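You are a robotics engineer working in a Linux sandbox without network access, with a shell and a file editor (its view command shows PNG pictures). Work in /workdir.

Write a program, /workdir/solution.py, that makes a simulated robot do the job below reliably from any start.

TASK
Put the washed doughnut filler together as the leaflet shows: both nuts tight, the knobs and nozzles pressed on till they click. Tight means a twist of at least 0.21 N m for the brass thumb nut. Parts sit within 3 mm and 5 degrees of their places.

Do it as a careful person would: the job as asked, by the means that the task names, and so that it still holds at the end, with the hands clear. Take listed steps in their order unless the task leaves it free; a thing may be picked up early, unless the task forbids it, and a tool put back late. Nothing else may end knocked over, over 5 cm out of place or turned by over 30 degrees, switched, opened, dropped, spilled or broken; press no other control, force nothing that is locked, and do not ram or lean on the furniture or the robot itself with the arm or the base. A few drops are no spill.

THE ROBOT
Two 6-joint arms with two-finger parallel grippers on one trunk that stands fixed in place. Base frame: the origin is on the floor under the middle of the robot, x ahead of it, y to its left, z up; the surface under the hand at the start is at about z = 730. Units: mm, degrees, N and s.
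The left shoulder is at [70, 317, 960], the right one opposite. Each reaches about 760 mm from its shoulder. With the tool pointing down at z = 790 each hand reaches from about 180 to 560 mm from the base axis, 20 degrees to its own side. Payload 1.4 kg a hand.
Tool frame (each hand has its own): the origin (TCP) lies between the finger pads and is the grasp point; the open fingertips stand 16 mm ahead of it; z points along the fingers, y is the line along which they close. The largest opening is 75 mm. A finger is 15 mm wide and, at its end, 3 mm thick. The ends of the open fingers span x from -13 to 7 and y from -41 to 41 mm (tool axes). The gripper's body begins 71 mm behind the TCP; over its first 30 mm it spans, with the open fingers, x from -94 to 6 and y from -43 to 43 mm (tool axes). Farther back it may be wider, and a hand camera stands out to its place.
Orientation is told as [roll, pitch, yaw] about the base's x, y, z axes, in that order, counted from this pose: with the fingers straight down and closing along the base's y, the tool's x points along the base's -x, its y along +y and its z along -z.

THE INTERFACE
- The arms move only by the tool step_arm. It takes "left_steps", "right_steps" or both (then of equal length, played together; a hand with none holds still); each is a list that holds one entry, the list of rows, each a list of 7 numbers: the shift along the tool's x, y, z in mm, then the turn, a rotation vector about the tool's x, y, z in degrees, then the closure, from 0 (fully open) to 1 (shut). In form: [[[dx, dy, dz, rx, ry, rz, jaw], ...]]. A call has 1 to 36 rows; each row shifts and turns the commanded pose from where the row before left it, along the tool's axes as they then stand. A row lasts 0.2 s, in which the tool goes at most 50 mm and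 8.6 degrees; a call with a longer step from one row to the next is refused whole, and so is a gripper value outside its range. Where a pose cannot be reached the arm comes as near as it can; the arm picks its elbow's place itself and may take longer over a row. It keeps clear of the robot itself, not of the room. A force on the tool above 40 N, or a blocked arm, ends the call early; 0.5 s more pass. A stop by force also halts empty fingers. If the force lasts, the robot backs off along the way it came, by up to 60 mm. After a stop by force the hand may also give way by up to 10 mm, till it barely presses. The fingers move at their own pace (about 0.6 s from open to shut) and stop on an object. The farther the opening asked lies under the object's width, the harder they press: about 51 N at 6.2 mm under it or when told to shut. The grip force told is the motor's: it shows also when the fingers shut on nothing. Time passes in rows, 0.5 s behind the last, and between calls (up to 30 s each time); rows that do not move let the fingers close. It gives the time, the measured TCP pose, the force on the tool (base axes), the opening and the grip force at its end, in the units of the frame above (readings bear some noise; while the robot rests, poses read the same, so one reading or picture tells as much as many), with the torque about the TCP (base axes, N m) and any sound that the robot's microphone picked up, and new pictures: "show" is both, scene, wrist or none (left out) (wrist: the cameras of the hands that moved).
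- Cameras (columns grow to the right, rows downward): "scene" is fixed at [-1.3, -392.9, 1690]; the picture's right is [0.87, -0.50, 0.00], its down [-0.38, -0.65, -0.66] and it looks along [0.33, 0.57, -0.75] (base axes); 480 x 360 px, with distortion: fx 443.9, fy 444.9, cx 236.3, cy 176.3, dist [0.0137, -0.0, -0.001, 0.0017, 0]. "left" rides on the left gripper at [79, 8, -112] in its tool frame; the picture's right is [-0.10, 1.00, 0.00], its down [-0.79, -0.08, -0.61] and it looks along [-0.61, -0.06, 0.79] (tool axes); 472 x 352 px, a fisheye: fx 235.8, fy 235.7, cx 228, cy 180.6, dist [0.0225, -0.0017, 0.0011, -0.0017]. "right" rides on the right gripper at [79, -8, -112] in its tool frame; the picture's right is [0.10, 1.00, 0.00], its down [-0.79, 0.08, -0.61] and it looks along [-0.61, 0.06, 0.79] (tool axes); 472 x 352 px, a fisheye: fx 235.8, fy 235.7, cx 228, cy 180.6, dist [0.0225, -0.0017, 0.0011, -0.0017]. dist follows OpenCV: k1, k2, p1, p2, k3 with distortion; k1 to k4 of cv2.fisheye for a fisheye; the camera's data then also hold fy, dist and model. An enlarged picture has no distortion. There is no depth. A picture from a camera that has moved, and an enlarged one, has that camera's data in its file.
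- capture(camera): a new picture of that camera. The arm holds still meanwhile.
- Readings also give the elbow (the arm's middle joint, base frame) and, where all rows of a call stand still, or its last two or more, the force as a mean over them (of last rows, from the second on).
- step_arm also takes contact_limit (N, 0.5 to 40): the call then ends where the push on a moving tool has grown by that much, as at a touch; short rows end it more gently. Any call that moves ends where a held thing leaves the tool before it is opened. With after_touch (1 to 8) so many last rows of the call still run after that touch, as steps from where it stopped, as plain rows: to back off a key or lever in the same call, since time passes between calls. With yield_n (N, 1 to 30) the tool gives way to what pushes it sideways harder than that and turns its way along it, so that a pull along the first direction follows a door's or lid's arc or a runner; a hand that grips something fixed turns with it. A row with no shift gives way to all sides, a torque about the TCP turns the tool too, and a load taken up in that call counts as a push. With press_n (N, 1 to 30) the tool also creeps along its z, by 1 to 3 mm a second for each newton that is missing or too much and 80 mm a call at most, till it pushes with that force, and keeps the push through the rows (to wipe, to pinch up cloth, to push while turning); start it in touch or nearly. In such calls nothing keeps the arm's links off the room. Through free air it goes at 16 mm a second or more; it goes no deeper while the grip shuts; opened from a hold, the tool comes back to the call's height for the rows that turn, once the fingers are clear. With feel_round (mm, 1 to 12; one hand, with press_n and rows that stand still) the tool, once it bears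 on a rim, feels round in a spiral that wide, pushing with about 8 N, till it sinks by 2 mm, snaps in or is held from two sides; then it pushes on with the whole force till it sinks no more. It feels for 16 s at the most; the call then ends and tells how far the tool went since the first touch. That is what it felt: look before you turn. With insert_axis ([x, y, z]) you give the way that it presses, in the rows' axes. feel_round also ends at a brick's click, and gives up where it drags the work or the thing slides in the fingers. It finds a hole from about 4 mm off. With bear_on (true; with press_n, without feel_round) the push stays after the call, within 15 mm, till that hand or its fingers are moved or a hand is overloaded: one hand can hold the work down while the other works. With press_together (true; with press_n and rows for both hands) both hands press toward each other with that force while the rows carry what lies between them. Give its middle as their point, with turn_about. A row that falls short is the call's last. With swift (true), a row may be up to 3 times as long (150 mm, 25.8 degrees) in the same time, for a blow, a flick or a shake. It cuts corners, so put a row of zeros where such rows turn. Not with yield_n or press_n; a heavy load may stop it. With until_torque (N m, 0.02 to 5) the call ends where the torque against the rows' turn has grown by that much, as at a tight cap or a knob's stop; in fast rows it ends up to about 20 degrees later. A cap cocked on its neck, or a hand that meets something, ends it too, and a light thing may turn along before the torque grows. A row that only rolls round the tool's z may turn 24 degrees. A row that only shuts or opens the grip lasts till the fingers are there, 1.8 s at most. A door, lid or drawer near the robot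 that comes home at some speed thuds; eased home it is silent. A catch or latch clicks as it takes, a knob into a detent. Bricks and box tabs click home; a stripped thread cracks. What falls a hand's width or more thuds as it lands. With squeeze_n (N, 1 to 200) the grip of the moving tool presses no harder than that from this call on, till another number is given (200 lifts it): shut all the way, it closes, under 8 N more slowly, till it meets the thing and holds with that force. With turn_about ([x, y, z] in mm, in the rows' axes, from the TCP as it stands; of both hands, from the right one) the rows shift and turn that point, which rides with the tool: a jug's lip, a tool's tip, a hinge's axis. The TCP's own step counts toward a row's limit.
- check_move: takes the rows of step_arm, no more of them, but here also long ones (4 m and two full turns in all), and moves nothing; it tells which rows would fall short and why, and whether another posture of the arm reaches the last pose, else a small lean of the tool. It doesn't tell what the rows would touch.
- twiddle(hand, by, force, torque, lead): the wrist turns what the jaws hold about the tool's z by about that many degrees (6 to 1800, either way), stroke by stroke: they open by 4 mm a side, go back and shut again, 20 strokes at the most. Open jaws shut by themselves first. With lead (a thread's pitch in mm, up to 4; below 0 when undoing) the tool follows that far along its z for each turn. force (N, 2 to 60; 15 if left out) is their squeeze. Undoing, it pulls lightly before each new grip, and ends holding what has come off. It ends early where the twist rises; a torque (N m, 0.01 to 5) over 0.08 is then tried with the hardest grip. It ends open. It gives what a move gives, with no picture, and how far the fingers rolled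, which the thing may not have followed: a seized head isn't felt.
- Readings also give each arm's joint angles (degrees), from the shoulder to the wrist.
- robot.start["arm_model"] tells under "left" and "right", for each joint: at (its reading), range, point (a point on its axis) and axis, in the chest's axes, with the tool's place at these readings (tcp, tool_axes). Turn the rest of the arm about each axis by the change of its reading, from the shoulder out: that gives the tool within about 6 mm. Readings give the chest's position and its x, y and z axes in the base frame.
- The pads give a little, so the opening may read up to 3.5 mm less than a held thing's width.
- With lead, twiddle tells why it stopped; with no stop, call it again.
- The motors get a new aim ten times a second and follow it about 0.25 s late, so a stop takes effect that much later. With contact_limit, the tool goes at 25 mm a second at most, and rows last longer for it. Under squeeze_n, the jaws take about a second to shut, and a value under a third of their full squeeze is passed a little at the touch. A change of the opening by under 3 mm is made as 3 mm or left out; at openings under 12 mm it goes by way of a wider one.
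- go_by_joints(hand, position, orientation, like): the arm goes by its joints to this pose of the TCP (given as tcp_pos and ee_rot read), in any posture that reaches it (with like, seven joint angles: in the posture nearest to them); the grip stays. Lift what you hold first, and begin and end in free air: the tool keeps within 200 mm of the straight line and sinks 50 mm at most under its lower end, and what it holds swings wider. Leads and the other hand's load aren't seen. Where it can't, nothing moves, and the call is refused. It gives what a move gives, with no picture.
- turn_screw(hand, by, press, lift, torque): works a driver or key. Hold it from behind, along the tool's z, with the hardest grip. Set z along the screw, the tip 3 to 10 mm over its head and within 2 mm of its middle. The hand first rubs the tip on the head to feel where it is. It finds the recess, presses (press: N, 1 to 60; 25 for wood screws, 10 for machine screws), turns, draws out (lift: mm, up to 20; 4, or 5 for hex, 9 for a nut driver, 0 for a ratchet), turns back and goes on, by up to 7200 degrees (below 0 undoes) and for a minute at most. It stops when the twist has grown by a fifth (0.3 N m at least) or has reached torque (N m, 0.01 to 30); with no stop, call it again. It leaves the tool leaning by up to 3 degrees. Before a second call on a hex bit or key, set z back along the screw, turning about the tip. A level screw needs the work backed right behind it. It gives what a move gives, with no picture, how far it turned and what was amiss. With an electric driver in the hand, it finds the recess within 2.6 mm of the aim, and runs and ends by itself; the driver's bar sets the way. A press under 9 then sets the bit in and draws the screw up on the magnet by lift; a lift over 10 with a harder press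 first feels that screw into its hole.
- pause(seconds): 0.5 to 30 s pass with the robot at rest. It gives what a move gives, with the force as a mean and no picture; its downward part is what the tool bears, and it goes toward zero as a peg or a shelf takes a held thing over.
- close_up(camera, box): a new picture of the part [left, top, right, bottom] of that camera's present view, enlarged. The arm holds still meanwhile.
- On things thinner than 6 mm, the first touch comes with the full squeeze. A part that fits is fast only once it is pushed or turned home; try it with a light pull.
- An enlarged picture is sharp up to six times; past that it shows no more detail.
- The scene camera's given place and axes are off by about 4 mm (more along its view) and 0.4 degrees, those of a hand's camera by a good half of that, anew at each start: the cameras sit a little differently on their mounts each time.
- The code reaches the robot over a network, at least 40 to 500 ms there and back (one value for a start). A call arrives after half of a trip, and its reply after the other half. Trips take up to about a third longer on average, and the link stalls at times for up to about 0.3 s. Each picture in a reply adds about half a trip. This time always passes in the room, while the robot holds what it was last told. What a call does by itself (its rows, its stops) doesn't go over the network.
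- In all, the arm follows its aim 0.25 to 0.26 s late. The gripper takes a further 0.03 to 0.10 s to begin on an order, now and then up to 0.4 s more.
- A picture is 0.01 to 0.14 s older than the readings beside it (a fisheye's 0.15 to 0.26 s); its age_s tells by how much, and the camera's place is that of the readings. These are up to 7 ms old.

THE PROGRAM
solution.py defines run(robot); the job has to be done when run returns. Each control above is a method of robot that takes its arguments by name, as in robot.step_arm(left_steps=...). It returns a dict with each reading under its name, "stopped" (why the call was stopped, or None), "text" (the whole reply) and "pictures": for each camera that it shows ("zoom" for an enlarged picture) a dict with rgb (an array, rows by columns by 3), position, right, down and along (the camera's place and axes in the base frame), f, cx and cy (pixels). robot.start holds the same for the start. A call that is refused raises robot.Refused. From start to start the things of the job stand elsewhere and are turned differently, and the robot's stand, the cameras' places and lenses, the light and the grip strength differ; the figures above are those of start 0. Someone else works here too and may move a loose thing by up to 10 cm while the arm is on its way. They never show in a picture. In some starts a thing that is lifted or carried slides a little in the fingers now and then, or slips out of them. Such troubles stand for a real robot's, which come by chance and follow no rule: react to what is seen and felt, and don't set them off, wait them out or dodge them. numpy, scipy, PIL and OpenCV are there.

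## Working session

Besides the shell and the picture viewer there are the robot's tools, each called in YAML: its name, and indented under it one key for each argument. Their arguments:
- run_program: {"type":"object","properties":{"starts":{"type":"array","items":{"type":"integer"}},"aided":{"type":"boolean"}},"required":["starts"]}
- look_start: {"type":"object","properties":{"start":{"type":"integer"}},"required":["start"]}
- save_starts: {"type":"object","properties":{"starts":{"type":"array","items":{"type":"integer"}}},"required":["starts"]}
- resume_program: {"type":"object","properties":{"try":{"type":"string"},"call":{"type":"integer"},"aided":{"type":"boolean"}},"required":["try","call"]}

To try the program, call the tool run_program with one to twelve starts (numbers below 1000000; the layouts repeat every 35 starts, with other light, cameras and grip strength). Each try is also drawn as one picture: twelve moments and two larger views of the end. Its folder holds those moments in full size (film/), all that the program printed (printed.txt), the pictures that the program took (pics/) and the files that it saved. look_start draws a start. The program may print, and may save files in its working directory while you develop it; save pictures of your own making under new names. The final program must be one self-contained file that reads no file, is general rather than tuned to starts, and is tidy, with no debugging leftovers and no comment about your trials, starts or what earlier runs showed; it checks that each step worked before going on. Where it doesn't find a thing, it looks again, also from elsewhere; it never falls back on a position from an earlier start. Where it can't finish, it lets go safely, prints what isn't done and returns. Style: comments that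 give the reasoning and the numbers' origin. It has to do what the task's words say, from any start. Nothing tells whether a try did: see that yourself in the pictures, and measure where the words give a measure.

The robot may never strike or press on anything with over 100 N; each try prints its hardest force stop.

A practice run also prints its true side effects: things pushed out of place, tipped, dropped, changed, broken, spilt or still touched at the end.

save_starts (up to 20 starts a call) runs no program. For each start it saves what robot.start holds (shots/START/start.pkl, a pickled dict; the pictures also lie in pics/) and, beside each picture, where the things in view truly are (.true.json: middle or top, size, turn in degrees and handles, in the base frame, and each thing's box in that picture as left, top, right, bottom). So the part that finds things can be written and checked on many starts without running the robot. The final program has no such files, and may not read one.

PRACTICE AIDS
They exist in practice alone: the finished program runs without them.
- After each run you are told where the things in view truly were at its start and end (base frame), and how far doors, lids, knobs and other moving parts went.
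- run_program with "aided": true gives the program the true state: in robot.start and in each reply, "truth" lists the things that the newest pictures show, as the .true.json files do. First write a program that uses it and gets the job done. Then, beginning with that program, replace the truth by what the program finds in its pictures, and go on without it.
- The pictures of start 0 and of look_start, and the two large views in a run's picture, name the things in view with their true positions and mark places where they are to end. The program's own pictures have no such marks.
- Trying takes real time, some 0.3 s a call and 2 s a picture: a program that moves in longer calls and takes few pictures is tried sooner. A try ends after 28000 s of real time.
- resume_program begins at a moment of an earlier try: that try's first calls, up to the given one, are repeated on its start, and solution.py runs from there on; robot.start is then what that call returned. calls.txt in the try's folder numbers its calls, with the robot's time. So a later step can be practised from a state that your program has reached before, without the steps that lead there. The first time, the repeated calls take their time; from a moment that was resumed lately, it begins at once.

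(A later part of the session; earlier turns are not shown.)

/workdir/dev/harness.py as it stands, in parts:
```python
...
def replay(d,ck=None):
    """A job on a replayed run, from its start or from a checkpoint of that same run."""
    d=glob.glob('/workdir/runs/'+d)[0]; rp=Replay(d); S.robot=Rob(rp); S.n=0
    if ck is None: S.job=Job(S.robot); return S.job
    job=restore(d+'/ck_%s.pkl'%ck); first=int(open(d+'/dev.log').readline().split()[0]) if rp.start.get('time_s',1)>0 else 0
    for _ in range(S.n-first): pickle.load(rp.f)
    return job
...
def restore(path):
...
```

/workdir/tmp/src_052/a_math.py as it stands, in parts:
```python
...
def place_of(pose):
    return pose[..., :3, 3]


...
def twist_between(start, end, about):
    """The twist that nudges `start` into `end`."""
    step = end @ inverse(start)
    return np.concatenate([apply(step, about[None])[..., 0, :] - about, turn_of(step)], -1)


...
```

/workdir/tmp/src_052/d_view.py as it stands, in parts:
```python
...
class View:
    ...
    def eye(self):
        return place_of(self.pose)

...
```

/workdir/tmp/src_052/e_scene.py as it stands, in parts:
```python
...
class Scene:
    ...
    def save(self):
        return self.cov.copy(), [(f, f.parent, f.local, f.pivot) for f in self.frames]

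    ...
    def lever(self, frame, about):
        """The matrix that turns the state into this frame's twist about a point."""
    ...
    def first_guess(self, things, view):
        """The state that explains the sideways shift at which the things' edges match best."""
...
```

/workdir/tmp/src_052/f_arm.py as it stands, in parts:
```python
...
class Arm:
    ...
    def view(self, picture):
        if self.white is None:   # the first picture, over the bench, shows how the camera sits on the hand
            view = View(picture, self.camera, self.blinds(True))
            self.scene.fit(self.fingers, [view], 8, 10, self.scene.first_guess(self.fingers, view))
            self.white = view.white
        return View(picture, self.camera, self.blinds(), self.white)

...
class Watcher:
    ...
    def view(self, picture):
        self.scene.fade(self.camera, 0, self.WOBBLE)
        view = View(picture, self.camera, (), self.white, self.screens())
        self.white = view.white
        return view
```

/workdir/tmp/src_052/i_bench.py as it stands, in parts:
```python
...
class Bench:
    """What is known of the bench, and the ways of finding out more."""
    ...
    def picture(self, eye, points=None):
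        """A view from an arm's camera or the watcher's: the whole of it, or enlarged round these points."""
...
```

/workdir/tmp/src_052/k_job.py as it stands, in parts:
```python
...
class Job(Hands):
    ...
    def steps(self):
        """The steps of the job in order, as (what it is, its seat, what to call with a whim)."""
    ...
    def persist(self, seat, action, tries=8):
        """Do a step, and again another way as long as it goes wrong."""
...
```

View /workdir/tmp/s.png

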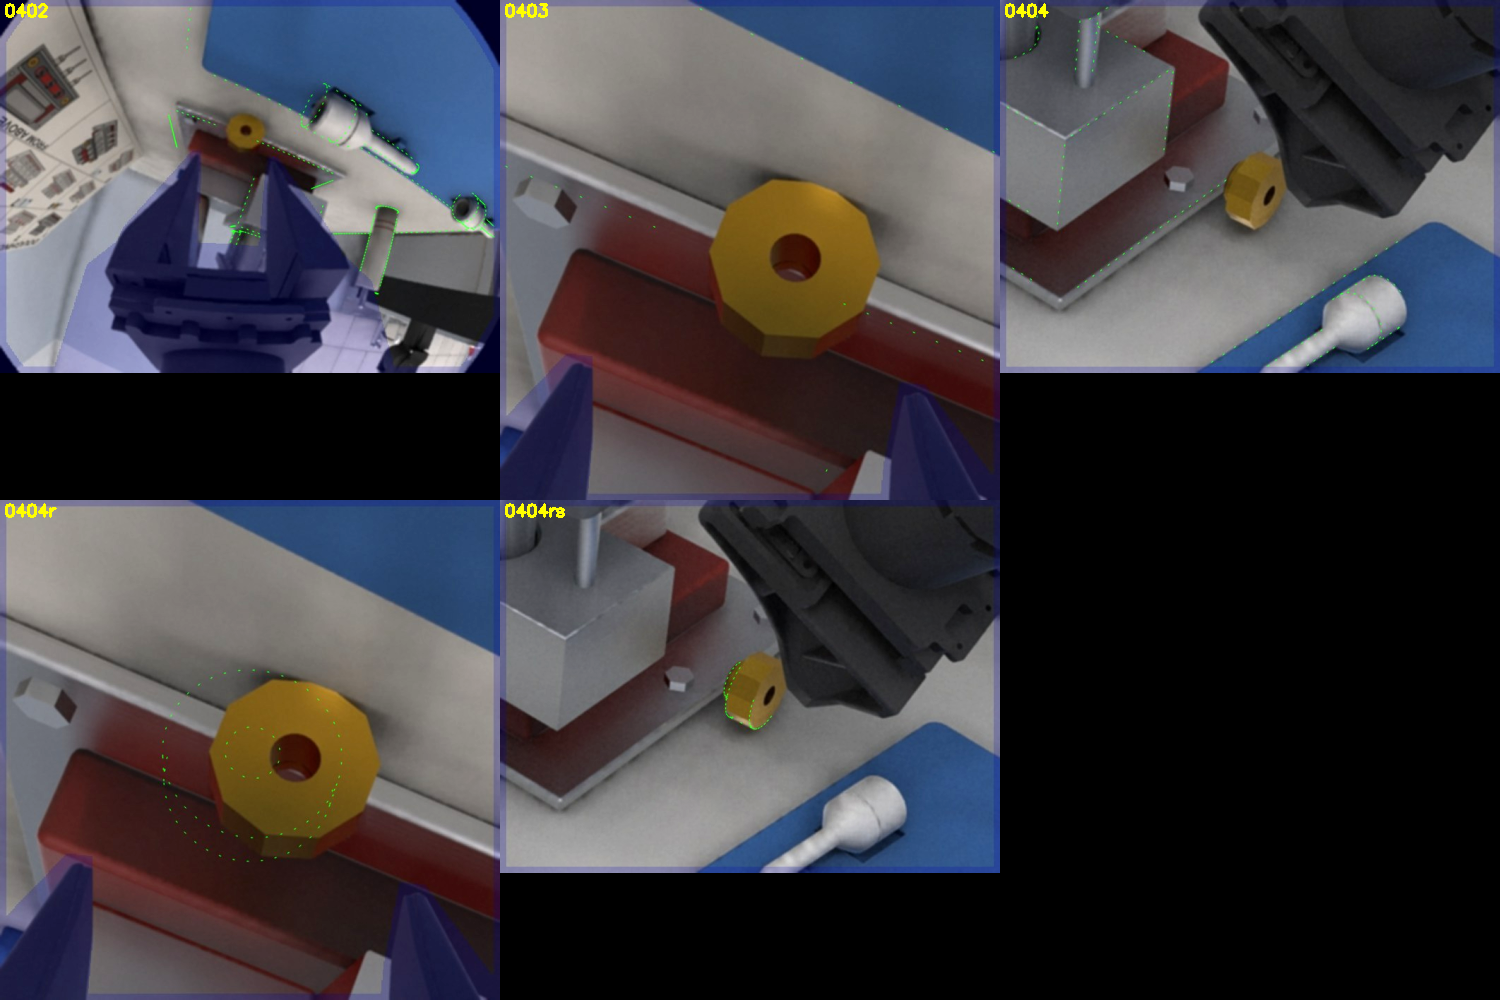

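```bash
cd /workdir; cat src/e_scene.py; grep -n "def __init__" -A42 src/f_arm.py | sed -n 1,110p
```

```text
# ---------------------------------------------------------------------------------------------
# What is where. The arms' links, the cameras and all things form a tree of frames whose small
# errors are the state of one Kalman filter; each picture corrects them by the edges it shows.
# ---------------------------------------------------------------------------------------------
class Frame:
    """A pose within a parent: a known motion (a joint, say), then a part that is estimated."""

    def __init__(self, parent, local, slot=None, shape=None):
        self.parent, self.local, self.slot, self.shape = parent, local, slot, shape
        self.motion = np.eye(4)
        self.pivot = place_of(local).copy()

    @property
    def base(self):
        return self.parent.pose @ self.motion if self.parent else self.motion

    @property
    def pose(self):
        return self.base @ self.local


class Scene:
    SIZE = 6 * 53

    def __init__(self):
        self.frames = []
        self.cov = np.zeros((self.SIZE, self.SIZE))
        self.things = []     # the frames that fill space
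        self.anchor = self.add(None, np.eye(4), [0] * 6, BODY)    # bolted down: all else is told from it

    def add(self, parent, local, doubt, shape=None):
        start = 6 * len(self.frames)
        self.frames.append(Frame(parent, local, slice(start, start + 6), shape))
        self.reset(self.frames[-1], parent, local, doubt)
        return self.frames[-1]

    def reset(self, frame, parent, local, doubt, pivot=None):
        """Start a frame afresh; doubt is along and about the parent's axes, in mm and degrees."""
        frame.parent, frame.local = parent, local
        frame.pivot = place_of(local).copy() if pivot is None else pivot
        self.cov[frame.slot] = self.cov[:, frame.slot] = 0
        self.loosen(frame, doubt)

    def set_down(self, frame, pose, doubt):
        self.reset(frame, self.anchor, inverse(self.anchor.pose) @ pose, doubt)

    def lose(self, part):
        """Stop counting on a part. Its frame stays where it was last, as a hint for the search."""
        self.set_down(part, part.pose, [0] * 6)
        self.things.remove(part)

    def loosen(self, frame, doubt):
        self.cov[frame.slot, frame.slot] += np.diag(np.square(doubt))

    def fade(self, frame, share, doubt):
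        """Keep only a share of what is known of an error that is `doubt` in size."""
        frame.local = between(np.eye(4), frame.local, share)
        self.cov[frame.slot] *= share
        self.cov[:, frame.slot] *= share
        self.loosen(frame, np.multiply(doubt, np.sqrt(1 - share ** 2)))

    def save(self):
        return self.cov.copy(), [(f, f.parent, f.local, f.pivot) for f in self.frames]

    def restore(self, state):
        self.cov = state[0].copy()
        for frame, parent, local, pivot in state[1]:
            frame.parent, frame.local, frame.pivot = parent, local, pivot

    def solids(self, without=()):
        return [s for thing in self.things if thing not in without for s in thing.shape.solids_at(thing.pose)]

    def lever(self, frame, about):
        """The matrix that turns the state into this frame's twist about a point."""
        matrix = np.zeros((6, self.SIZE))
        while frame:
            if frame.slot:
                base = frame.base
                axes, arm = base[:3, :3], about - apply(base, frame.pivot[None])[0]
                block = matrix[:, frame.slot]
                block[:3, :3] = block[3:, 3:] = axes
                block[:3, 3:] = np.radians(np.cross(axes.T, arm).T)
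            frame = frame.parent
        return matrix

    def samples(self, view, things, solids):
        """For each thing, which of its edge samples the view should show."""
        points = [thing.shape.outline(thing.pose, view.eye)[0] for thing in things]
        joined = np.concatenate(points)
        seen = view.shows(joined)
        seen[seen] = in_sight(solids, joined[seen], view.eye)
        return np.split(seen, np.cumsum([len(p) for p in points])[:-1])

    def first_guess(self, things, view):
        """The state that explains the sideways shift at which the things' edges match best."""
        masks = self.samples(view, things, self.solids())
        points, tangents = (np.concatenate(a)[np.concatenate(masks)][::3]
                            for a in zip(*[thing.shape.outline(thing.pose, view.eye) for thing in things]))
        if len(points) < 20:
            return np.zeros(self.SIZE)
        about = points.mean(0)
        across = np.linalg.svd(unit(about - view.eye)[None])[2][1:]
        largest = things[np.argmax([mask.sum() for mask in masks])]
        row = across @ (self.lever(largest, about) - self.lever(view.camera, about))[:3]
        cov = row @ self.cov @ row.T + 0.3 * np.eye(2)
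        shifts = lattice(*[np.linspace(-4, 4, 35)] * 2)
        shifts = shifts[norm(shifts) <= 4] @ np.linalg.cholesky(cov).T
        votes = view.votes(points, tangents, shifts @ across, 2)[0]
        return self.cov @ row.T @ np.linalg.solve(cov, shifts[np.argmax(votes)])

    def fit(self, things, views, rounds=5, widest=10.0, guess=None):
        """Correct the state by the things' edges. Gives each thing's (matched, expected) samples.

        The search for an edge is as wide as the filter's doubt at first, and narrows each round.
        """
        start = np.array([frame.local for frame in self.frames])
        pivots = np.array([frame.pivot for frame in self.frames])

        def move_to(state):
            for frame, local in zip(self.frames, nudge(start, state.reshape(-1, 6)[:len(start)], pivots)):
                frame.local = local
            for view in views:
                view.pose = view.camera.pose
            return state

        offset = move_to(np.zeros(self.SIZE) if guess is None else guess)
        others = self.solids(things)
        for count in range(rounds):
            tally = {thing: np.zeros(2) for thing in things}
            if count % 3 == 0:
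                solids = others + [s for thing in things for s in thing.shape.solids_at(thing.pose)]
                seen = [self.samples(view, things, solids) for view in views]
            rows, misses = [np.zeros((1, self.SIZE))], [np.zeros(1)]
            for view, masks in zip(views, seen):
                for thing, mask in zip(things, masks):
                    if mask.sum() >= 4:
                        width = max(0, 1 - count / (rounds - 2))
                        row, miss, matched = self.measure(view, thing, mask, widest, width)
                        rows.append(row)
                        misses.append(miss)
                        tally[thing] += matched
            rows, misses = np.concatenate(rows), np.concatenate(misses)
            spread = self.cov @ rows.T
            gain = np.linalg.solve(rows @ spread + np.eye(len(rows)), spread.T).T
            offset = move_to(gain @ (misses + rows @ offset))
        self.cov -= gain @ spread.T
        self.cov = (self.cov + self.cov.T) / 2
        return tally

    def measure(self, view, thing, mask, widest, width):
        """One thing's edges in one view, boiled down to six equations of unit variance."""
        points, tangents = (a[mask] for a in thing.shape.outline(thing.pose, view.eye))
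        lines = view.lines(points, tangents)
        moved = view.project(points[:, None] + 0.1 * np.eye(3)) - lines[0][:, None]
        per_mm = (moved * lines[2][:, None]).sum(2) / 0.1
        about = points.mean(0)
        jacobian = np.hstack([per_mm, np.radians(np.cross(points - about, per_mm))])
        lever = self.lever(thing, about) - self.lever(view.camera, about)
        spread = np.sqrt(((jacobian @ (lever @ self.cov @ lever.T)) * jacobian).sum(1).clip(0))
        # In the end an edge may be off by a pixel, or by the 0.4 mm that the shapes are true to.
        least = np.hypot(1.0, 0.4 * norm(per_mm))
        doubt = least * np.maximum(1, np.minimum(1.3 * spread, widest) / least) ** width
        miss, weight = view.edges_near(lines, doubt)
        scale = 0.6 * np.sqrt(weight) / doubt    # neighbouring samples share their errors
        packed = np.linalg.qr(np.column_stack([jacobian, miss]) * scale[:, None], mode="r")[:6]
        fresh = view.fresh[view.cell(lines[0])]
        return packed[:, :6] @ lever, packed[:, 6], (weight @ fresh, fresh.sum())

    def kept(self, view, things):
        outlines = [(*(a[mask] for a in thing.shape.outline(thing.pose, view.eye)), thing.shape.step)
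                    for thing, mask in zip(things, self.samples(view, things, self.solids()))]
        return view.kept(Frame(self.anchor, inverse(self.anchor.pose) @ view.pose), outlines)


105:    def __init__(self, robot, scene, side):
106-        self.robot, self.scene, self.side = robot, scene, side
107-        self.shoulder = np.array([60.0, 300 if side == "left" else -300, 960])
108-        # Each joint reads up to a few degrees wrong, and the whole arm sags a little.
109-        self.foot = scene.add(None, np.eye(4), (2, 2, 1, 0.7, 0.7, 0))
110-        self.foot.motion = shift(self.shoulder)
111-        self.links = []
112-        for axis in AXES:
113-            doubt = np.concatenate([[0.6] * 3, 0.25 + 1.4 * axis])
114-            self.links.append(scene.add(([self.foot] + self.links)[-1], np.eye(4), doubt))
115-        self.flange = scene.add(self.links[-1], np.eye(4), (2.5, 2.5, 2.5, 0.3, 0.3, 1.5))
116-        self.flange.motion = FLANGE
117-        self.hand = scene.add(self.flange, np.eye(4), self.WOBBLE)
118-        self.fingers = [Frame(self.hand, np.eye(4), None, finger_shape(side)) for side in (1, -1)]
119-        self.reading, self.jaw, self.load, self.clicks = None, 0.0, None, 0
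120-        self.read(robot.start)
121-        self.aims, self.bias = self.joints, np.zeros(6)
122-        picture = robot.start["pictures"][side]
123-        self.camera = scene.add(self.hand, inverse(self.reading) @ camera_of(picture), (2, 2, 2, 0.25, 0.25, 0.25))
124-        self.lens = View(picture, self.camera)    # to tell what a pose would show
125-        self.white, self.other, self.chance = None, None, np.random.default_rng(0)
126-        self.snags = np.zeros((0, 6))    # joint readings that the arm has failed to get to
127-        self.margin = CLEAR              # the least room for the fingers round a part
128-
129-    def read(self, reply):
130-        """Take in a reply's readings."""
131-        self.reply, before = reply, self.reading
132-        self.reading = shift(reply[self.side + "_tcp_pos"])
133-        angles = Rotation.from_euler("xyz", reply[self.side + "_ee_rot"], degrees=True)
134-        self.reading[:3, :3] = angles.as_matrix() @ DOWN[:3, :3]
135-        self.joints = joints_of(self.reading, self.shoulder)
136-        self.opening = reply[self.side + "_grip_width"]
137-        for link, motion in zip(self.links, LINKS @ turn(AXES, self.joints)):
138-            link.motion = motion
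139-        for finger, side in zip(self.fingers, (1, -1)):
140-            finger.motion = shift(side * self.opening / 2 * Y)
141-        if before is not None:
142-            travel = norm(twist_between(before, self.reading, place_of(before)) * [1, 1, 1, 3, 3, 3])
143-            self.scene.fade(self.hand, np.exp(-travel / 150), self.WOBBLE)
144-
145-    def chain(self, joints, true=True):
146-        """The poses of the six links and of the tool at these joint readings."""
147-        pose, poses = (self.foot.pose if true else self.foot.motion), []
--
392:    def __init__(self, robot, scene, arms):
393-        picture = robot.start["pictures"][self.side]
394-        self.robot, self.scene, self.arms, self.white = robot, scene, arms, None
395-        self.mount = scene.add(None, camera_of(picture), (5, 5, 5, 0.4, 0.4, 0.4))
396-        self.camera = scene.add(self.mount, np.eye(4), self.WOBBLE)
397-        self.lens = View(picture, self.camera)
398-
399-    def screens(self):
400-        return STAND.solids + [box for arm in self.arms for box in arm.screens()]
401-
402-    def view(self, picture):
403-        self.scene.fade(self.camera, 0, self.WOBBLE)
404-        view = View(picture, self.camera, (), self.white, self.screens())
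405-        self.white = view.white
406-        return view
407-
408-
```

```bash
cd /workdir; grep "look r" runs/052_start318/dev.log | cut -c1-60; echo; for f in runs/04[4-9]_*/dev.log runs/050_*/dev.log; do n=$(grep -c "plan right" $f); [ $n -gt 0 ] && echo $f $n $(grep "look r f235" $f | awk '{print $8}' | tr '\n' ' ') $(grep -c "ALL DONE" $f); done; echo; cat runs/050_*/dev.log | grep "look l f235" | awk '{printf "%.1f\n", $8}' | sort | uniq -c
```

```text
 402  659 120  759   look r f235 0.25 of 351
 403  659 120  760   look r f1018 0.31 of 22
 432  726 141  837   look r f235 0.28 of 353
 433  726 141  838   look r f1025 0.21 of 21
 461  793 164  917   look r f235 0.31 of 353
 462  793 165  918   look r f1021 0.29 of 22
 493  864 187 1004   look r f235 0.31 of 353
 494  864 187 1005   look r f1023 0.28 of 21
 520  936 210 1082   look r f235 0.34 of 353
 521  936 210 1083   look r f1024 0.20 of 22
 549 1002 231 1159   look r f235 0.37 of 354
 550 1002 231 1160   look r f1031 0.32 of 23
 578 1064 250 1232   look r f235 0.40 of 356
 579 1064 250 1233   look r f1025 0.08 of 24
 605 1130 271 1300   look r f235 0.35 of 360
 606 1130 271 1301   look r f1029 0.30 of 22

runs/046_start78/dev.log 1 0.35 1
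runs/049_start32/dev.log 1 0.28 0.47 1
runs/050_start206/dev.log 1 0.45 0.58 1

      1 0.1
      3 0.2
      5 0.3
     70 0.4
    545 0.5
    604 0.6
    170 0.7
     41 0.8
      2 0.9
```

```bash
cd /workdir; sed -n 145,390p src/f_arm.py
```

```text
    def chain(self, joints, true=True):
        """The poses of the six links and of the tool at these joint readings."""
        pose, poses = (self.foot.pose if true else self.foot.motion), []
        for i, link in enumerate(self.links):
            pose = pose @ LINKS[i] @ turn(AXES[i], joints[..., i]) @ (link.local if true else np.eye(4))
            poses.append(pose)
        return poses + [pose @ FLANGE @ (self.flange.local @ self.hand.local if true else np.eye(4))]

    def blinds(self, open_fingers=False):
        """The corners of the hand's parts that stand in its camera's view."""
        wide = self.opening / 2 + 20
        pieces = [np.vstack([lattice((-60, 7), (-wide, 0, wide), [-56]), lattice((-60, 15), (-45, 45), (-75, -130))])]
        if not open_fingers:
            corners = np.array([(x, y, z) for z, far, thick in FINGER for x in (far, 5) for y in (0, thick)])
            pieces += [(corners + self.opening / 2 * Y) * [1, side, 1] for side in (1, -1)]
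        return [apply(self.hand.pose, piece) for piece in pieces]

    def view(self, picture):
        if self.white is None:   # the first picture, over the bench, shows how the camera sits on the hand
            view = View(picture, self.camera, self.blinds(True))
            self.scene.fit(self.fingers, [view], 8, 10, self.scene.first_guess(self.fingers, view))
            self.white = view.white
        return View(picture, self.camera, self.blinds(), self.white)

    def screens(self):
        """Boxes that cover the arm, as it stands in the fixed camera's view."""
        shape = Shape()
        for (front, _, _), (back, far, thick) in zip(FINGER, [*FINGER[1:-1], (-78, -94, 27)]):
            for side in 1, -1:
                faces = side * (self.opening / 2 + np.array([-1, thick + 2]))
                shape.box((far - 2, 7), sorted(faces), (back, front + 2))
        covers = zip([self.hand, *self.links[1:4]], (HAND[HAND[:, 3] > 13], UPPER_ARM, FOREARM, WRIST), (3, 15, 15, 8))
        return shape.solids_at(self.hand.pose) + [(frame.pose @ shift(sphere[:3]), np.full(3, sphere[3] + more), False)
                                                  for frame, spheres, more in covers for sphere in spheres]

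    def readings_for(self, poses):
        """The joint readings at which the tool truly has these poses."""
        joints = joints_of(poses, self.shoulder)
        for _ in range(2):
            joints = np.where(np.isnan(joints).any(-1, keepdims=True), (LOWEST + HIGHEST) / 2, joints)
            miss = inverse(self.chain(joints)[-1]) @ self.chain(joints, False)[-1]
            joints = joints_of(poses @ miss, self.shoulder)
        return joints

    def spare(self, joints):
        """The leeway in degrees, or the mm left to the stand less 4, whichever is less."""
        links = self.chain(np.nan_to_num(joints), False)
        corners = gap(STAND.solids, apply(links[-1], CORNERS * [1, np.sign(self.shoulder[1]), 1]))
        wrist = gap(STAND.solids, np.stack([place_of(links[3]), place_of(links[4])], -2), 80) - 45
        # A joint's stop goes by its true angle, the robot's own limit by its reading.
        offsets = (turn_of(np.array([link.local for link in self.links])) * AXES).sum(1)
        return np.min([leeway(joints), leeway(joints + offsets), corners.min(-1) - 4, wrist.min(-1) - 4], 0)

    def first_free(self, poses):
        """The first of these poses that the arm has reach and room for, or else the best of them."""
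        joints = self.readings_for(poses)
        room = self.gaps(np.nan_to_num(joints), self.opening, self.scene.solids([self.load])).min(1)
        return poses[np.argmax(np.minimum(self.spare(joints), room).clip(max=1))]

    def gaps(self, joints, opening, solids, loaded=False):
        """How far each sphere of the arm, and each point of its load, is from the solids."""
        links = self.chain(joints)
        hand = HAND[:, :3] + np.multiply.outer(np.divide(opening, 2), HAND[:, 4:] * Y)
        gaps = [gap(solids, apply(links[-1], hand), 57) - HAND[:, 3]]
        gaps += [gap(solids, apply(link, spheres[:, :3]), 65) - spheres[:, 3]
                 for link, spheres in ((links[2], FOREARM), (links[3], WRIST))]
        if loaded and self.load:
            gaps.append(gap(solids + STAND.solids, apply(links[-1] @ self.load.local, self.load.shape.hull), 22) - 2)
        return np.concatenate(gaps, -1)

    def call(self, control, **arguments):
        try:
            reply = getattr(self.robot, control)(**arguments)
        except self.robot.Refused as refusal:
            raise Mishap(f"a move was refused: {refusal}") from None
        self.read(reply)
        self.clicks += "snap" in str(reply.get("heard"))
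        return reply

    def relax(self):
        """Command the pose that the arm has. That ends any push, and makes the command known."""
        self.aims, reply = self.joints, self.reply
        self.call("go_by_joints", hand=self.side, position=list(reply[self.side + "_tcp_pos"]),
                  orientation=list(reply[self.side + "_ee_rot"]))

    def play(self, aims, **options):
        """Command these joint angles, one row for each set."""
        poses = self.chain(np.array([self.aims, *aims]), False)[-1]
        steps = inverse(poses[:-1]) @ poses[1:]
        rows = np.column_stack([place_of(steps), turn_of(steps), [self.jaw] * len(steps)])
        self.aims = aims[-1]
        for first in range(0, len(rows), 36):
            options[self.side + "_steps"] = [rows[first:first + 36].tolist()]
            reply = self.call("step_arm", **options)
            stopped = reply["stopped"] or ("out of reach" in reply["text"] and "the arm fell short")
            if stopped:
                self.relax()
            if self.load and self.opening < min(self.load.gripped - 3, 0.75 * self.load.gripped):
                part, self.load = self.load, None
                part.has_fallen = True
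                self.scene.lose(part)
                if self.opening > 2:    # it has sunk onto something, and they have shut on a thinner piece of it
                    self.back_off(part.grasp.opening)
                raise Mishap(f"the {part.kind.name} slipped out of the fingers")
            if stopped:
                raise Mishap(stopped)

    def grip(self, opening, squeeze=200):
        self.jaw = float(np.clip(1 - opening / 75, 0, 1))
        self.play([self.aims], squeeze_n=squeeze)

    def held(self):
        """The grasp on the load, as it has turned out."""
        return Grasp(inverse(self.load.local), self.load.grasp.width, self.load.grasp.opening)

    def give(self, force, point, torque=0 * Z):
        """How far each joint's aim has to lead for a force at a point (N) and a torque (N m)."""
        links = np.array(self.chain(self.joints)[:6])
        axes = (links[:, :3, :3] @ AXES[..., None])[..., 0]
        return (np.cross(axes, point - place_of(links)) @ force / 1000 + axes @ torque) / STIFFNESS

    def sag(self):
        """The lead that carries the arm's unbalanced weight and its load."""
        return self.bias + (self.give(self.load.kind.weight * Z, place_of(self.load.pose)) if self.load else 0)

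    def steer(self, corners, pace, rest=1, **options):
        """Take the aims through these corners at `pace` mm a row, setting off and stopping gently."""
        aims = np.vstack([np.linspace(a, b, 40) for a, b in zip([self.aims, *corners], corners)])
        poses = self.chain(aims, False)[-1]
        steps = inverse(poses[:-1]) @ poses[1:]
        # A degree counts as 5 mm, which keeps a row under its limits of 50 mm and 8.6 degrees.
        way = np.cumsum([0, *np.maximum(norm(place_of(steps)), 5 * norm(turn_of(steps)))])
        count = np.arange(int(way[-1] / pace) + 3)
        speeds = np.minimum(np.minimum(count, count[::-1]) + 1, 3)
        marks = way[-1] * np.cumsum([*speeds, *[0] * rest]) / speeds.sum()
        self.play(np.transpose([np.interp(marks, way, angles) for angles in aims.T]), **options)

    def thrust(self, force, point):
        """Push for a moment. Leading the arm that far for longer would be taken for a blocked arm."""
        rise = np.linspace(0, 1, 2 + int(norm(force) / 4))    # 4 N take up to 35 mm and 7.5 degrees
        self.play(self.aims + np.outer([*rise[1:], 1, 1, *rise[-2::-1]], self.give(force, point)))

    def follow(self, corners, pace, **options):
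        """Go through these joint readings in free air. Each aim leads by the joint's friction."""
        corners, start, sag = np.array(corners), self.joints, self.sag()
        legs = np.diff([start, *corners], axis=0)
        lead, leads = (self.aims - start - sag).clip(-FRICTION / 2, FRICTION / 2), []
        for leg in legs:
            lead = np.where(np.abs(leg) > 0.1, FRICTION * np.tanh(leg / 0.25), lead)
            leads.append(lead)
        self.snags = np.vstack([self.snags, corners[-1]])    # till it has got there
        self.steer(corners + leads + sag, pace, **options)
        if np.abs(corners[-1] - self.joints).max() > 3:    # once more, from a command that is surely known
            self.relax()
            self.steer([corners[-1] + lead + sag], 12)
        miss = corners[-1] - self.joints
        if np.abs(miss).max() > 3:
            self.relax()
            raise Mishap("the arm did not get where it was sent")
        self.bias, self.snags = (self.bias + 0.2 * miss.clip(-1, 1)).clip(-1.5, 1.5), self.snags[:-1]

    def glide(self, target, pace=12):
        """Go straight to a pose near by."""
        count = 1 + int(norm(place_of(target) - place_of(self.hand.pose)) / 15)
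        joints = self.readings_for(between(self.hand.pose, target, np.linspace(0, 1, count + 1)[1:]))
        if self.spare(joints).min() < min(-6, self.spare(self.joints) - 1):
            raise Mishap("a pose is out of reach")
        self.follow(joints, pace)

    def settle(self, target, within, tries=4):
        """Glide to a pose, and again as long as the joints' friction leaves the tool off it."""
        for _ in range(tries):
            self.glide(target, 8)
            miss = twist_between(self.hand.pose, target, place_of(target))
            note("settle", miss)
            if norm(miss[:3] * [1, 1, 0.6]) < within and norm(miss[3:]) < within:
                break

    def back_off(self, opening):
        """End any push, open the fingers, and draw them back."""
        self.steer([self.joints + self.sag()], 10, 0)
        self.grip(opening)
        self.glide(self.first_free(self.hand.pose @ shift(np.outer((BACK_OFF, 35, 25), -Z))))

    def park(self):
        """Hold the hand high up and to its own side."""
        joints = joints_of(tool_at(self, 25 * np.sign(self.shoulder[1]), 260, 1000, 4), self.shoulder)
        if np.abs(joints - self.joints).max() > 4:
            self.find_way(joints)

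    def travel(self, target):
        """Go to a pose far off. Only one arm is over the bench at a time, so the two never meet."""
        joints = self.readings_for(target)
        if self.spare(joints) < -4:
            raise Mishap("a pose is out of reach")
        self.other.park()
        self.find_way(joints)

    def find_way(self, goal):
        """Go to joint readings by way of two corners, which are bred at random till the way is short and clear."""
        ends = np.array([self.joints, goal])
        solids, opening = self.scene.solids([self.load]), max(self.opening, 75 * (1 - self.jaw))

        def room(joints):
            return np.concatenate([self.gaps(joints, opening, solids, True), self.spare(joints)[..., None] + 10], -1)

        def judge(starts, stops, shares):
            """The costs of legs, and by how much they come too near to things."""
            joints = starts[..., None, :] + shares[:, None] * (stops - starts)[..., None, :]
            gaps, from_ends = room(joints), norm((joints[..., None, :] - ends) * LEVERS)[..., None]
            # All should keep 18 mm off and must keep the least, but near an end no more than it does there.
            lack = ((at_ends + 0.15 * from_ends).min(-2).clip(max=18) - gaps).clip(0)
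            fault = ((at_ends + 0.02 * from_ends - slack).min(-2).clip(max=least) - gaps).clip(0).max(-1).sum(-1)
            return norm((stops - starts) * LEVERS) * (1 + (lack.max(-1) ** 2).mean(-1) / 4) + 300 * fault, fault

        # Leaning the shoulder back lifts the hand, and bending the elbow draws it in.
        lifts = [ends + (0, -lean, bend, lean - bend, 0, 0)
                 for lean, bend in ((0, 0), (8, 0), (18, 0), (30, 8), (42, 20), (8, -15))]
        lifts += [self.readings_for(shift(up * Z) @ self.chain(ends)[-1] @ shift(-back * Z))
                  for up, back in ((70, 0), (15, 70))]
        lifts = np.where(np.isnan(lifts).any(-1, keepdims=True), ends, lifts)
        at_ends, near_end = room(ends), np.linspace(0.2, 1, 10) ** 2
        between_corners = np.linspace(0, 1, 8 + int(norm((goal - self.joints) * LEVERS) / 25))
        # Out of a nook there is no wide way, so narrower ones are allowed by and by.
        for (least, slack), generation in itertools.product([(7, 1), (3, 2), (1, 3), (0, 5)], range(20)):
            if not generation:
                corners = lattice(lifts[:, 0], lifts[:, 1])
            corners = corners.clip(LOWEST - 2, HIGHEST + 2)
            costs, faults = (np.sum(judge(ends, corners, near_end), 2)
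                             + judge(corners[:, 0], corners[:, 1], between_corners))
            best = costs.argmin()
            length = norm(np.diff([ends[0], *corners[best], ends[1]], axis=0) * LEVERS).sum()
            if not faults[best] and (costs[best] < (1.3 + 0.3 * generation) * length + 30 or generation > 15):
                note("travel", generation + 20 * (7 - least), length, costs[best])
                is_narrow = costs[best] > 2 * length + 30    # then it is taken at half the pace
                return self.follow([*corners[best], ends[1]], (28 if self.load else 38) / (1 + is_narrow))
            steps = np.geomspace(2, 150, 24)[:, None, None] * self.chance.normal(size=(24, 2, 6)) / LEVERS
            corners = np.concatenate([corners[[best]], corners[best] + steps * (self.chance.random((24, 2, 1)) < 0.7)])
        raise Mishap("there is no clear way")


class Watcher:
    """The fixed camera. Enlarged, it shows from the side what a hand's camera sees only end on."""
    side, load = "scene", None
    # Things far apart are not known to fit together better than this, so each view is placed anew.
    WOBBLE = (2.5, 2.5, 2.5, 0, 0, 0)
```

```bash
cd /workdir; cat > tmp/rl.py <<'EOF'
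import sys; sys.path.insert(0,'dev')
import harness as H
from harness import *
H.note=lambda *a:None
run,ck=sys.argv[1:3]
job=replay(run,ck)
class Stop(Exception): pass
old=Bench.look
def look(self,eye,points=None,without=()):
    if eye is not self.right: return old(self,eye,points,without)
    scene=self.scene; view=self.picture(eye,points)
    things=[t for t in scene.things if t is not self.leaflet and t not in without]
    before=scene.save(); rng=np.random.default_rng(0); res=[]
    L=scene.lever(eye.camera,place_of(eye.camera.pose))-scene.lever(self.body,place_of(eye.camera.pose))
    print('sd',np.sqrt(np.diag(L@scene.cov@L.T)))
    p0=eye.camera.pose
    g0=scene.first_guess(things,view)
    w,v=np.linalg.eigh(scene.cov); R=v*np.sqrt(w.clip(0))
    for k in range(14):
        t=time.time()
        g=g0 if k==0 else g0+0.7*R@rng.normal(size=len(w))
        m,e=sum(scene.fit(things,[view],6 if k==0 else 9,4 if k==0 else 10,g).values())
        print(k,'%.2f'%(m/e),int(e),twist_between(p0,eye.camera.pose,place_of(p0)),'%.2f'%(time.time()-t))
        scene.restore(before); view.pose=eye.camera.pose
    raise Stop
Bench.look=look
try:
    for i,(name,seat,action) in enumerate(list(job.steps())[1:]):
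        if i<getattr(job,'done',0): continue
        job.persist(seat,action)
except Stop: pass
EOF
python tmp/rl.py 052_start318 s07; cat src/d_view.py | sed -n 60,147p
```

```text
sd [12.59 16.35 18.94  2.24  3.02  2.59]
0 0.25 351 [-2.57  1.71 -2.97  0.76 -0.11  0.2 ] 0.06
1 0.13 564 [ 1.8  29.11 37.73  5.01 -3.4   1.63] 0.17
2 0.56 363 [ 3.27 -4.64  0.19  1.21 -0.86  0.31] 0.12
3 0.33 367 [ 3.73 -8.54 -1.5   1.07 -0.1  -0.24] 0.10
4 0.15 381 [-0.9  12.48 15.36  0.85 -1.48  2.16] 0.13
5 0.13 399 [-1.78 14.41 15.18  1.7  -1.07  2.21] 0.13
6 0.17 363 [ -4.74 -15.38  -6.94  -0.21   3.4   -2.56] 0.10
7 0.18 276 [ -4.11 -21.6  -20.04  -1.15   4.21  -3.07] 0.10
8 0.23 351 [  7.89 -12.14  -5.06   0.54  -0.07  -0.03] 0.11
9 0.14 324 [-18.58  25.71 -10.62  -0.41   0.7    4.43] 0.10
10 0.56 369 [ 3.22 -5.07  0.62  1.15 -0.88  0.3 ] 0.12
11 0.27 358 [ 0.8  -5.33 -4.22  0.84  0.73 -0.18] 0.11
12 0.17 226 [-14.63  -1.63 -38.17  -1.83   4.37  -2.12] 0.10
13 0.47 364 [ 2.98 -4.81  1.5   0.88 -0.86  0.24] 0.12
                np.clip(pixels[..., 0] + 0.5, 0, width - 1).astype(int))

    def shows(self, points):
        return (self.clear[self.cell(self.project(points))] > 0) & in_sight(self.screens, points, self.eye)

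    def tint(self, points, colour):
        """How like a colour the picture is at these points, from 0 to 1."""
        rgb, (shares, stray, level) = self.image[self.cell(self.project(points))] + 3.0, colour
        too_bright = (rgb.mean(-1) - level).clip(0) / 15
        return np.exp(-0.5 * ((norm(rgb / rgb.sum(-1, keepdims=True) - shares) / stray) ** 2 + too_bright ** 2))

    def lines(self, points, tangents):
        """Where edge samples show: pixels, and unit vectors along and across the edge."""
        pixels = self.project(points)
        along = unit(self.project(points + 0.1 * tangents) - pixels)
        return pixels, along, along[..., ::-1] * [-1, 1]

    def edges_near(self, lines, doubt):
        """For each sample, how far across it the likeliest edge lies (px) and its weight (0 to 1)."""
        pixels, along, across = lines
        half = int(min(26, 2.5 * doubt.max() + 3))
        steps = np.arange(-half, half + 1.0)
        spots = np.float32(pixels[:, None] + steps[:, None] * across[:, None])
        picture = self.image.astype(np.float32)
        before, middle, after = (cv2.remap(picture, spots + np.float32(side * along[:, None]), None,
                                           cv2.INTER_LINEAR, borderMode=cv2.BORDER_REPLICATE)
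                                 for side in (-1.5, 0, 1.5))
        profile = (before + middle + after) / 3
        # Grey levels per pixel across the edge, less what an edge of another direction would add.
        slope = (norm(profile[:, 2:] - profile[:, :-2]) / 2 - 0.2 * norm(after - before)[:, 1:-1]) / 3 ** 0.5
        left, here, right = slope[:, :-2], slope[:, 1:-1], slope[:, 2:]
        peaks = here * (here >= left) * (here >= right)
        steps = steps[2:-2]
        best = np.argmax(np.minimum(peaks, 12) * np.exp(-0.5 * (steps / doubt[:, None]) ** 2), 1)
        left, here, right, peak = (a[np.arange(len(best)), best] for a in (left, here, right, peaks))
        miss = steps[best] + np.clip(0.5 * (left - right) / (left - 2 * here + right - 1e-6), -0.5, 0.5)
        return miss, self.strength(peak) / (1 + (miss / (0.8 * doubt)) ** 2) ** 2

    def strength(self, slope):
        """0 for a slope that the picture's grain may give, 1 for one that is surely an edge."""
        return np.clip((slope - self.grain) / (1 + self.grain), 0, 1)

    def edge_maps(self, slack):
        """For each of 8 directions: is there such an edge within `slack` px, beyond chance?"""
        if slack not in self.maps:
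            dx, dy = (cv2.Sobel(self.image, cv2.CV_32F, 1 - i, i, scale=1 / 8) for i in (0, 1))
            xx, xy, yy = ((a * b).mean(2) for a, b in ((dx, dx), (dx, dy), (dy, dy)))
            layers = []
            for a in np.arange(8) * np.pi / 8:
                square = np.abs(xx * np.cos(a) ** 2 + xy * np.sin(2 * a) + yy * np.sin(a) ** 2)
                slope = np.sqrt(square) - 2 * np.sqrt(np.abs(xx + yy - square))
                layer = np.float32(self.strength(slope) * self.fresh)
                layer = cv2.dilate(layer, np.ones((2 * slack - 1,) * 2, np.uint8))
                layers.append(cv2.GaussianBlur(layer, (0, 0), 0.6 * slack))
            layers = np.array(layers)
            self.maps[slack] = np.int8(100 * (layers - 0.7 * layers.mean(0)))
        return self.maps[slack]

    def busy(self, points):
        """How much unexplained edge there is within some 10 px of each point."""
        if "busy" not in self.maps:
            self.maps["busy"] = cv2.blur(self.edge_maps(2).max(0).clip(0).astype(np.uint8), (21, 21))
        return self.maps["busy"][self.cell(self.project(points))] / 100

    def votes(self, points, tangents, offsets, slack):
        """The summed edge evidence for an outline at each of many offsets, and the samples' count."""
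        across = self.lines(points, tangents)[2]
        layer = np.round(np.arctan2(across[:, 1], across[:, 0]) * 8 / np.pi).astype(int) % 8
        row, column = self.cell(self.project(np.float32(points) + np.float32(offsets[:, None])))
        clear = self.fresh[row, column]
        return (self.edge_maps(slack)[layer, row, column] * clear).sum(1) / 100, clear.sum(1)


def camera_of(picture):
    """The pose of the camera that took a picture, as the robot tells it."""
    pose = shift(picture["position"])
    pose[:3, :3] = Rotation.from_matrix(np.transpose([picture[k] for k in ("right", "down", "along")])).as_matrix()
    return pose


def white_of(rgb):
    """The bench's colour: that of the bright and nearly grey pixels."""
    pixels = rgb[::4, ::4].reshape(-1, 3)
    pixels = pixels[np.ptp(pixels, axis=1) < 0.22 * pixels.max(1)]
    bright = pixels.sum(1)
    return np.median(pixels[bright > 0.6 * np.percentile(bright, 90)], 0) + 1
```

```bash
cd /workdir; cat runs/051_start329/printed.txt | cut -c1-300; ls runs/051_start329/pics | wc -l; ls runs/051_start329/pics | sed -n '1,8p'; sed -n '1,5p;300,304p' runs/051_start329/calls.txt | cut -c1-220; W=150 ./lg 52 329 298 352 | grep -e plan -e pick; cat dev/stress.py
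```

```text
Stopped because the nut lies where it cannot be got at. Not done: put on a nut; run a nut down; run a nut down; tighten a nut; tighten a nut; tighten a nut; put on a piston; put on a piston; put on a piston; put on a bar; put on a knob; put on a knob; put on a knob; put on a nozzle; put on a nozzle;
770
000_left.json
000_left.png
000_right.json
000_right.png
000_scene.json
000_scene.png
006_left.json
006_left.png
1 0.9 s go_by_joints
2 1.7 s go_by_joints
3 4.2 s step_arm
4 7.3 s step_arm
5 7.5 s capture
300 527.9 s capture
301 528.3 s close_up
302 530.6 s step_arm
303 532.7 s step_arm
304 534.2 s step_arm
298 plan left False 0.20 nut(241,139,738|z 0,0,1.00) (0,0,12|z 0,0,-1.00) (427,375,880|z 0,0,1.00)
302 pick nut(242,138,738|z 0,0,1.00) (242,138,750|z 0,0,-1.00) [ 0.7 -0.64 -0.19 0.07 -0.1 -0.01] 4.72
325 plan left False 0.23 nut(293,185,738|z 0,-0.01,1.00) (0,0,12|z 0,0,-1.00) (427,171,880|z 0,0,1.00)
330 pick nut(293,186,738|z 0,0,1.00) (293,186,750|z 0,0,-1.00) [-0.05 0.97 -0.54 -0.25 0.16 0.08] 4.31
"""Random lies of one part; does a plan bring it to its seat? stress.py seed count"""
import sys; sys.path.insert(0,'/workdir/dev')
import dry as D, harness as H
from harness import *
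rng=np.random.default_rng(int(sys.argv[1]))
best={}
for d in sorted(glob.glob('/workdir/runs/0[34]*')):
    s=int(d.split('start')[-1].split('_')[0])
    if os.path.exists(d+'/ck_prepared.pkl') and int(os.path.basename(d)[:3])>=39: best[s%35]=d
def case(d,k,seed):
    rng=np.random.default_rng(seed)
    job=restore(d+'/ck_prepared.pkl'); sc=job.scene; seat=job.seats[k]; kind=seat.kind
    for s in job.seats[:k]:
        if not job.loose(s.kind): return
        s.part=job.loose(s.kind)[0]; sc.set_down(s.part,job.above(s,-7.8*(s.kind is NUT)),SUNK)
    if not job.loose(kind): return
    part=job.loose(kind)[0]; home=place_of(part.pose); goal=place_of(job.mouth(seat)); sol=sc.solids([part])
    for _ in range(300):
        moved=rng.random()<0.5
        p=home+rng.uniform(60,100)*circle(360)[rng.integers(360)] if moved else home+rng.random()*(goal-home)+rng.normal(0,50,3)
        rest=kind.rests[0 if moved and kind not in (NOZZLE,) else rng.integers(len(kind.rests))] if kind.is_round else np.eye(4)
        if kind is NOZZLE and moved: rest=kind.rests[1]
        p[2]=floor_at(sol,p[None])[0]+kind.height(rest)
        pose=shift(p)@turn(Z,rng.uniform(0,360))@rest; loc=place_of(inverse(job.body.pose)@pose)
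        if p[2]<790+40*(kind is PISTON) and loc[0]>-215 and gap(sol,apply(pose+0,kind.shape.hull)+1.5*Z).min()>0: break
    else: return
    sc.set_down(part,pose,LEVEL); t=time.time(); res='ok'
    teleport=D.teleport; teleport(job.left,joints_of(tool_at(job.left,25,260,1000,0),job.left.shoulder))
    for count in range(3):
        try:
            job.left.margin=job.right.margin=CLEAR
            for a in job.left,job.right: job.clear_hand(a,seat,count)
            if part not in sc.things: sc.things.append(part)
            job.transfer([part],seat,2*count); res='ok'; break
        except Mishap as m: res='FAIL'; D.OUT.append('!!'+str(m)[:40])
    print(res,os.path.basename(d),k,seed,'x%.0f'%job.body.pose[0,3],kind.name,'moved' if moved else 'fell',np.round(loc),'z',np.round(pose[:3,2],1),''.join(D.OUT),'%.0fs'%(time.time()-t),flush=True); D.OUT.clear()
if __name__=='__main__':
    if len(sys.argv)>3: case('/workdir/runs/'+sys.argv[2],int(sys.argv[3]),int(sys.argv[1]))
    else:
      for _ in range(int(sys.argv[2])):
        try: case(best[rng.choice(list(best))],int(rng.integers(19)),int(rng.integers(1e6)))
        except Exception: traceback.print_exc()
```

View /workdir/runs/051_start329/film.png

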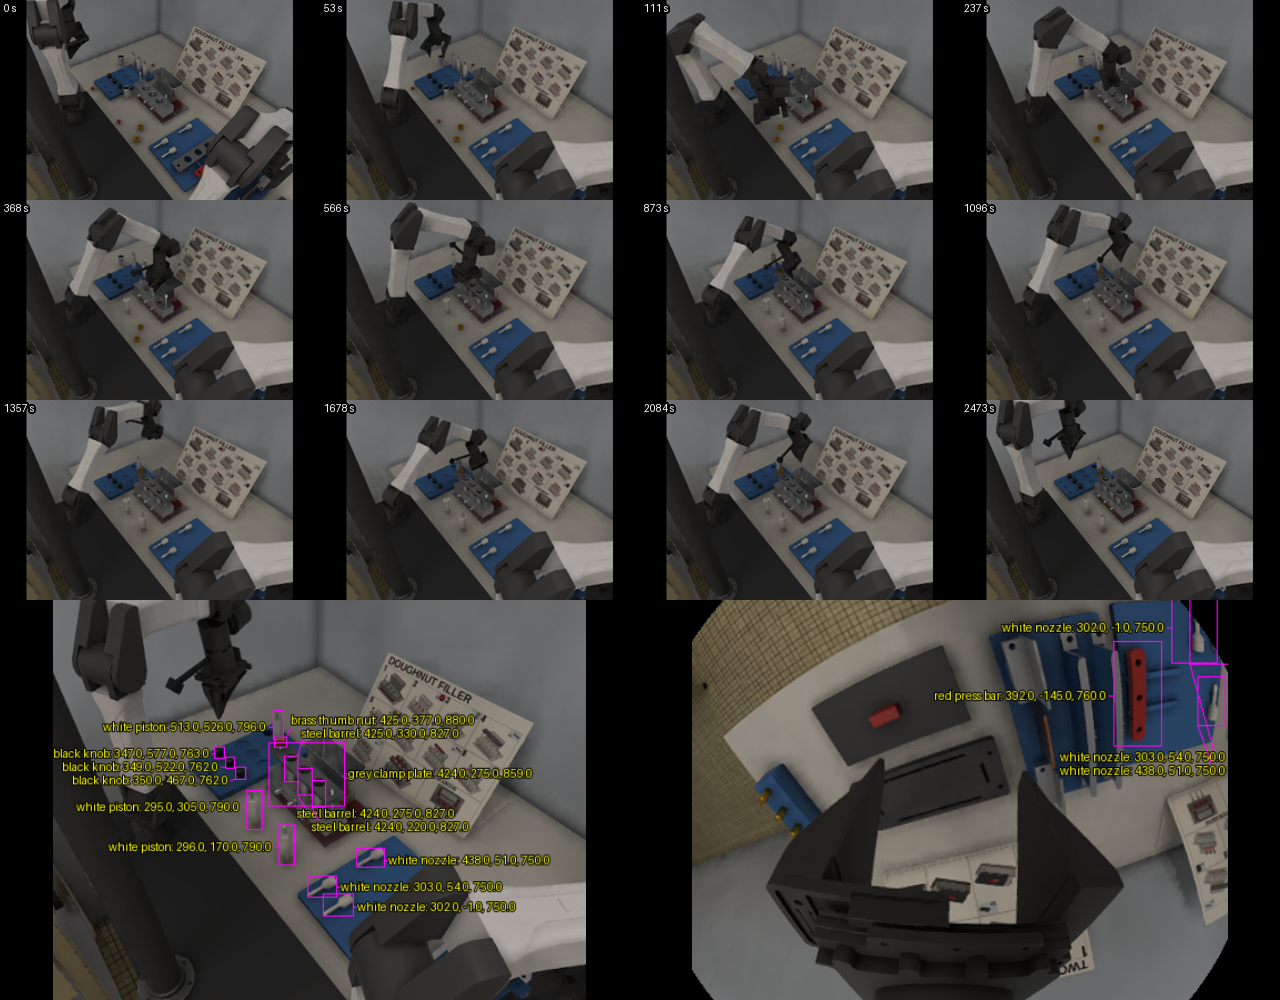

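```bash
cd /workdir; cat tmp/raw.py; awk '$1>=296 && $1<=420 {printf "%s:%s:%s ", $1,$2,substr($4,1,4)}' runs/051_start329/calls.txt; ls runs/051_start329/pics | grep png | awk -F_ '$1>=296 && $1<=420' | tr '\n' ' '
```

```text
# raw.py RUN:START a,b,c ... cols width : the raw pictures of those calls
import sys,glob,pickle,cv2,numpy as np
sys.path.insert(0,'/workdir/dev'); ims=[]
for spec,calls in zip(sys.argv[1:-2:2],sys.argv[2:-2:2]):
    run,s=spec.split(':'); f=open(glob.glob('/workdir/runs/%03d_start%s'%(int(run),s))[0]+'/log.pkl','rb'); want=[int(c) for c in calls.split(',')]
    for i in range(max(want)+1):
        n,k,r=pickle.load(f)
        if i in want:
            im=cv2.imdecode(list(r['pictures'].values())[0]['rgb'],1)[...,::-1]; w=int(sys.argv[-1]); sc=w/max(im.shape[:2])
            im=cv2.resize(np.clip(im*(150/np.percentile(im,75)),0,255).astype(np.uint8),None,fx=sc,fy=sc,interpolation=cv2.INTER_AREA); o=np.zeros((w,w,3),np.uint8); o[:im.shape[0],:im.shape[1]]=im[:w,:w]
            cv2.putText(o,'%s:%d'%(s,i),(3,14),0,.5,(0,255,255),1); ims.append(o)
c=int(sys.argv[-2]); ims+=[0*ims[0]]*(-len(ims)%c); cv2.imwrite('/workdir/tmp/s.png',np.vstack([np.hstack(ims[i:i+c]) for i in range(0,len(ims),c)]))
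296:516.5:clos 297:516.9:clos 298:521.0:step 299:527.6:step 300:527.9:capt 301:528.3:clos 302:530.6:step 303:532.7:step 304:534.2:step 305:535.6:step 306:537.1:step 307:538.2:step 308:539.9:step 309:544.5:step 310:544.6:capt 311:545.0:clos 312:547.2:step 313:547.3:clos 314:549.1:step 315:551.2:step 316:553.0:step 317:554.4:step 318:555.9:step 319:557.0:step 320:559.2:step 321:559.4:capt 322:559.9:clos 323:560.1:clos 324:563.0:step 325:563.2:capt 326:565.6:step 327:565.8:capt 328:569.0:step 329:569.2:capt 330:573.3:step 331:573.5:capt 332:582.2:step 333:582.4:capt 334:582.9:clos 335:585.1:capt 336:585.6:clos 337:586.2:capt 338:586.7:clos 339:590.0:step 340:596.0:step 341:596.1:capt 342:596.6:clos 343:596.8:clos 344:599.2:step 345:601.2:step 346:602.7:step 347:604.2:step 348:605.3:step 349:607.0:step 350:615.0:step 351:616.0:step 352:616.2:capt 353:616.6:clos 354:618.7:step 355:618.9:clos 356:620.8:step 357:622.6:step 358:624.3:step 359:626.2:step 360:627.6:step 361:629.7:step 362:631.4:step 363:632.9:step 364:634.3:step 365:635.8:step 366:636.9:step 367:639.2:step 368:639.4:capt 369:639.8:clos 370:640.1:clos 371:658.0:step 372:665.3:step 373:665.5:capt 374:665.9:clos 375:666.2:clos 376:668.8:step 377:670.9:step 378:672.4:step 379:674.5:step 380:682.6:step 381:686.6:step 382:686.8:capt 383:687.2:clos 384:687.5:clos 385:689.9:step 386:690.0:clos 387:690.3:clos 388:692.4:step 389:694.1:step 390:695.3:step 391:696.4:step 392:698.5:step 393:701.9:step 394:702.1:capt 395:702.6:clos 396:702.9:clos 397:716.6:step 398:723.4:step 399:723.6:capt 400:726.0:step 401:727.5:step 402:728.9:step 403:730.4:step 404:735.1:step 405:737.0:step 406:740.1:step 407:740.3:capt 408:740.7:clos 409:755.8:step 410:758.4:step 411:758.5:capt 412:760.8:step 413:762.3:step 414:767.2:step 415:769.1:step 416:770.0:capt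 417:770.4:clos 418:773.0:step 419:776.1:step 420:776.2:capt 303_left.png 304_zoom.png 305_zoom.png 308_left.png 309_zoom.png 317_left.png 318_zoom.png 319_zoom.png 321_zoom.png 322_zoom.png 333_left.png 334_zoom.png 335_zoom.png 338_left.png 339_zoom.png 349_left.png 350_zoom.png 352_zoom.png 360_left.png 361_zoom.png 362_zoom.png 364_left.png 367_left.png 369_left.png 371_left.png 373_left.png 374_zoom.png 375_left.png 376_zoom.png 377_left.png 378_zoom.png 382_left.png 383_zoom.png 384_zoom.png 393_left.png 394_zoom.png 396_zoom.png 410_left.png 411_zoom.png 412_zoom.png 416_left.png 417_zoom.png 418_zoom.png 
```

```bash
cd /workdir; cat > tmp/pp.py <<'EOF'
# pp.py RUNDIR names... cols width : the program's own pictures
import sys,glob,cv2,numpy as np
ims=[]; w=int(sys.argv[-1]); c=int(sys.argv[-2])
for n in sys.argv[2].split(','):
    im=cv2.imread(glob.glob('/workdir/runs/%s/pics/%s_*.png'%(sys.argv[1],n))[0]); sc=w/max(im.shape[:2])
    im=cv2.resize(np.clip(im*(150/np.percentile(im,75)),0,255).astype(np.uint8),None,fx=sc,fy=sc,interpolation=cv2.INTER_AREA); o=np.zeros((w,w,3),np.uint8); o[:im.shape[0],:im.shape[1]]=im[:w,:w]
    cv2.putText(o,n,(3,14),0,.5,(0,255,255),1); ims.append(o)
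ims+=[0*ims[0]]*(-len(ims)%c); cv2.imwrite('/workdir/tmp/s.png',np.vstack([np.hstack(ims[i:i+c]) for i in range(0,len(ims),c)]))
EOF
python tmp/pp.py 051_start329 338,349,350,352,360,361,362,373,374,378 5 300
```

```text
(no output)
```

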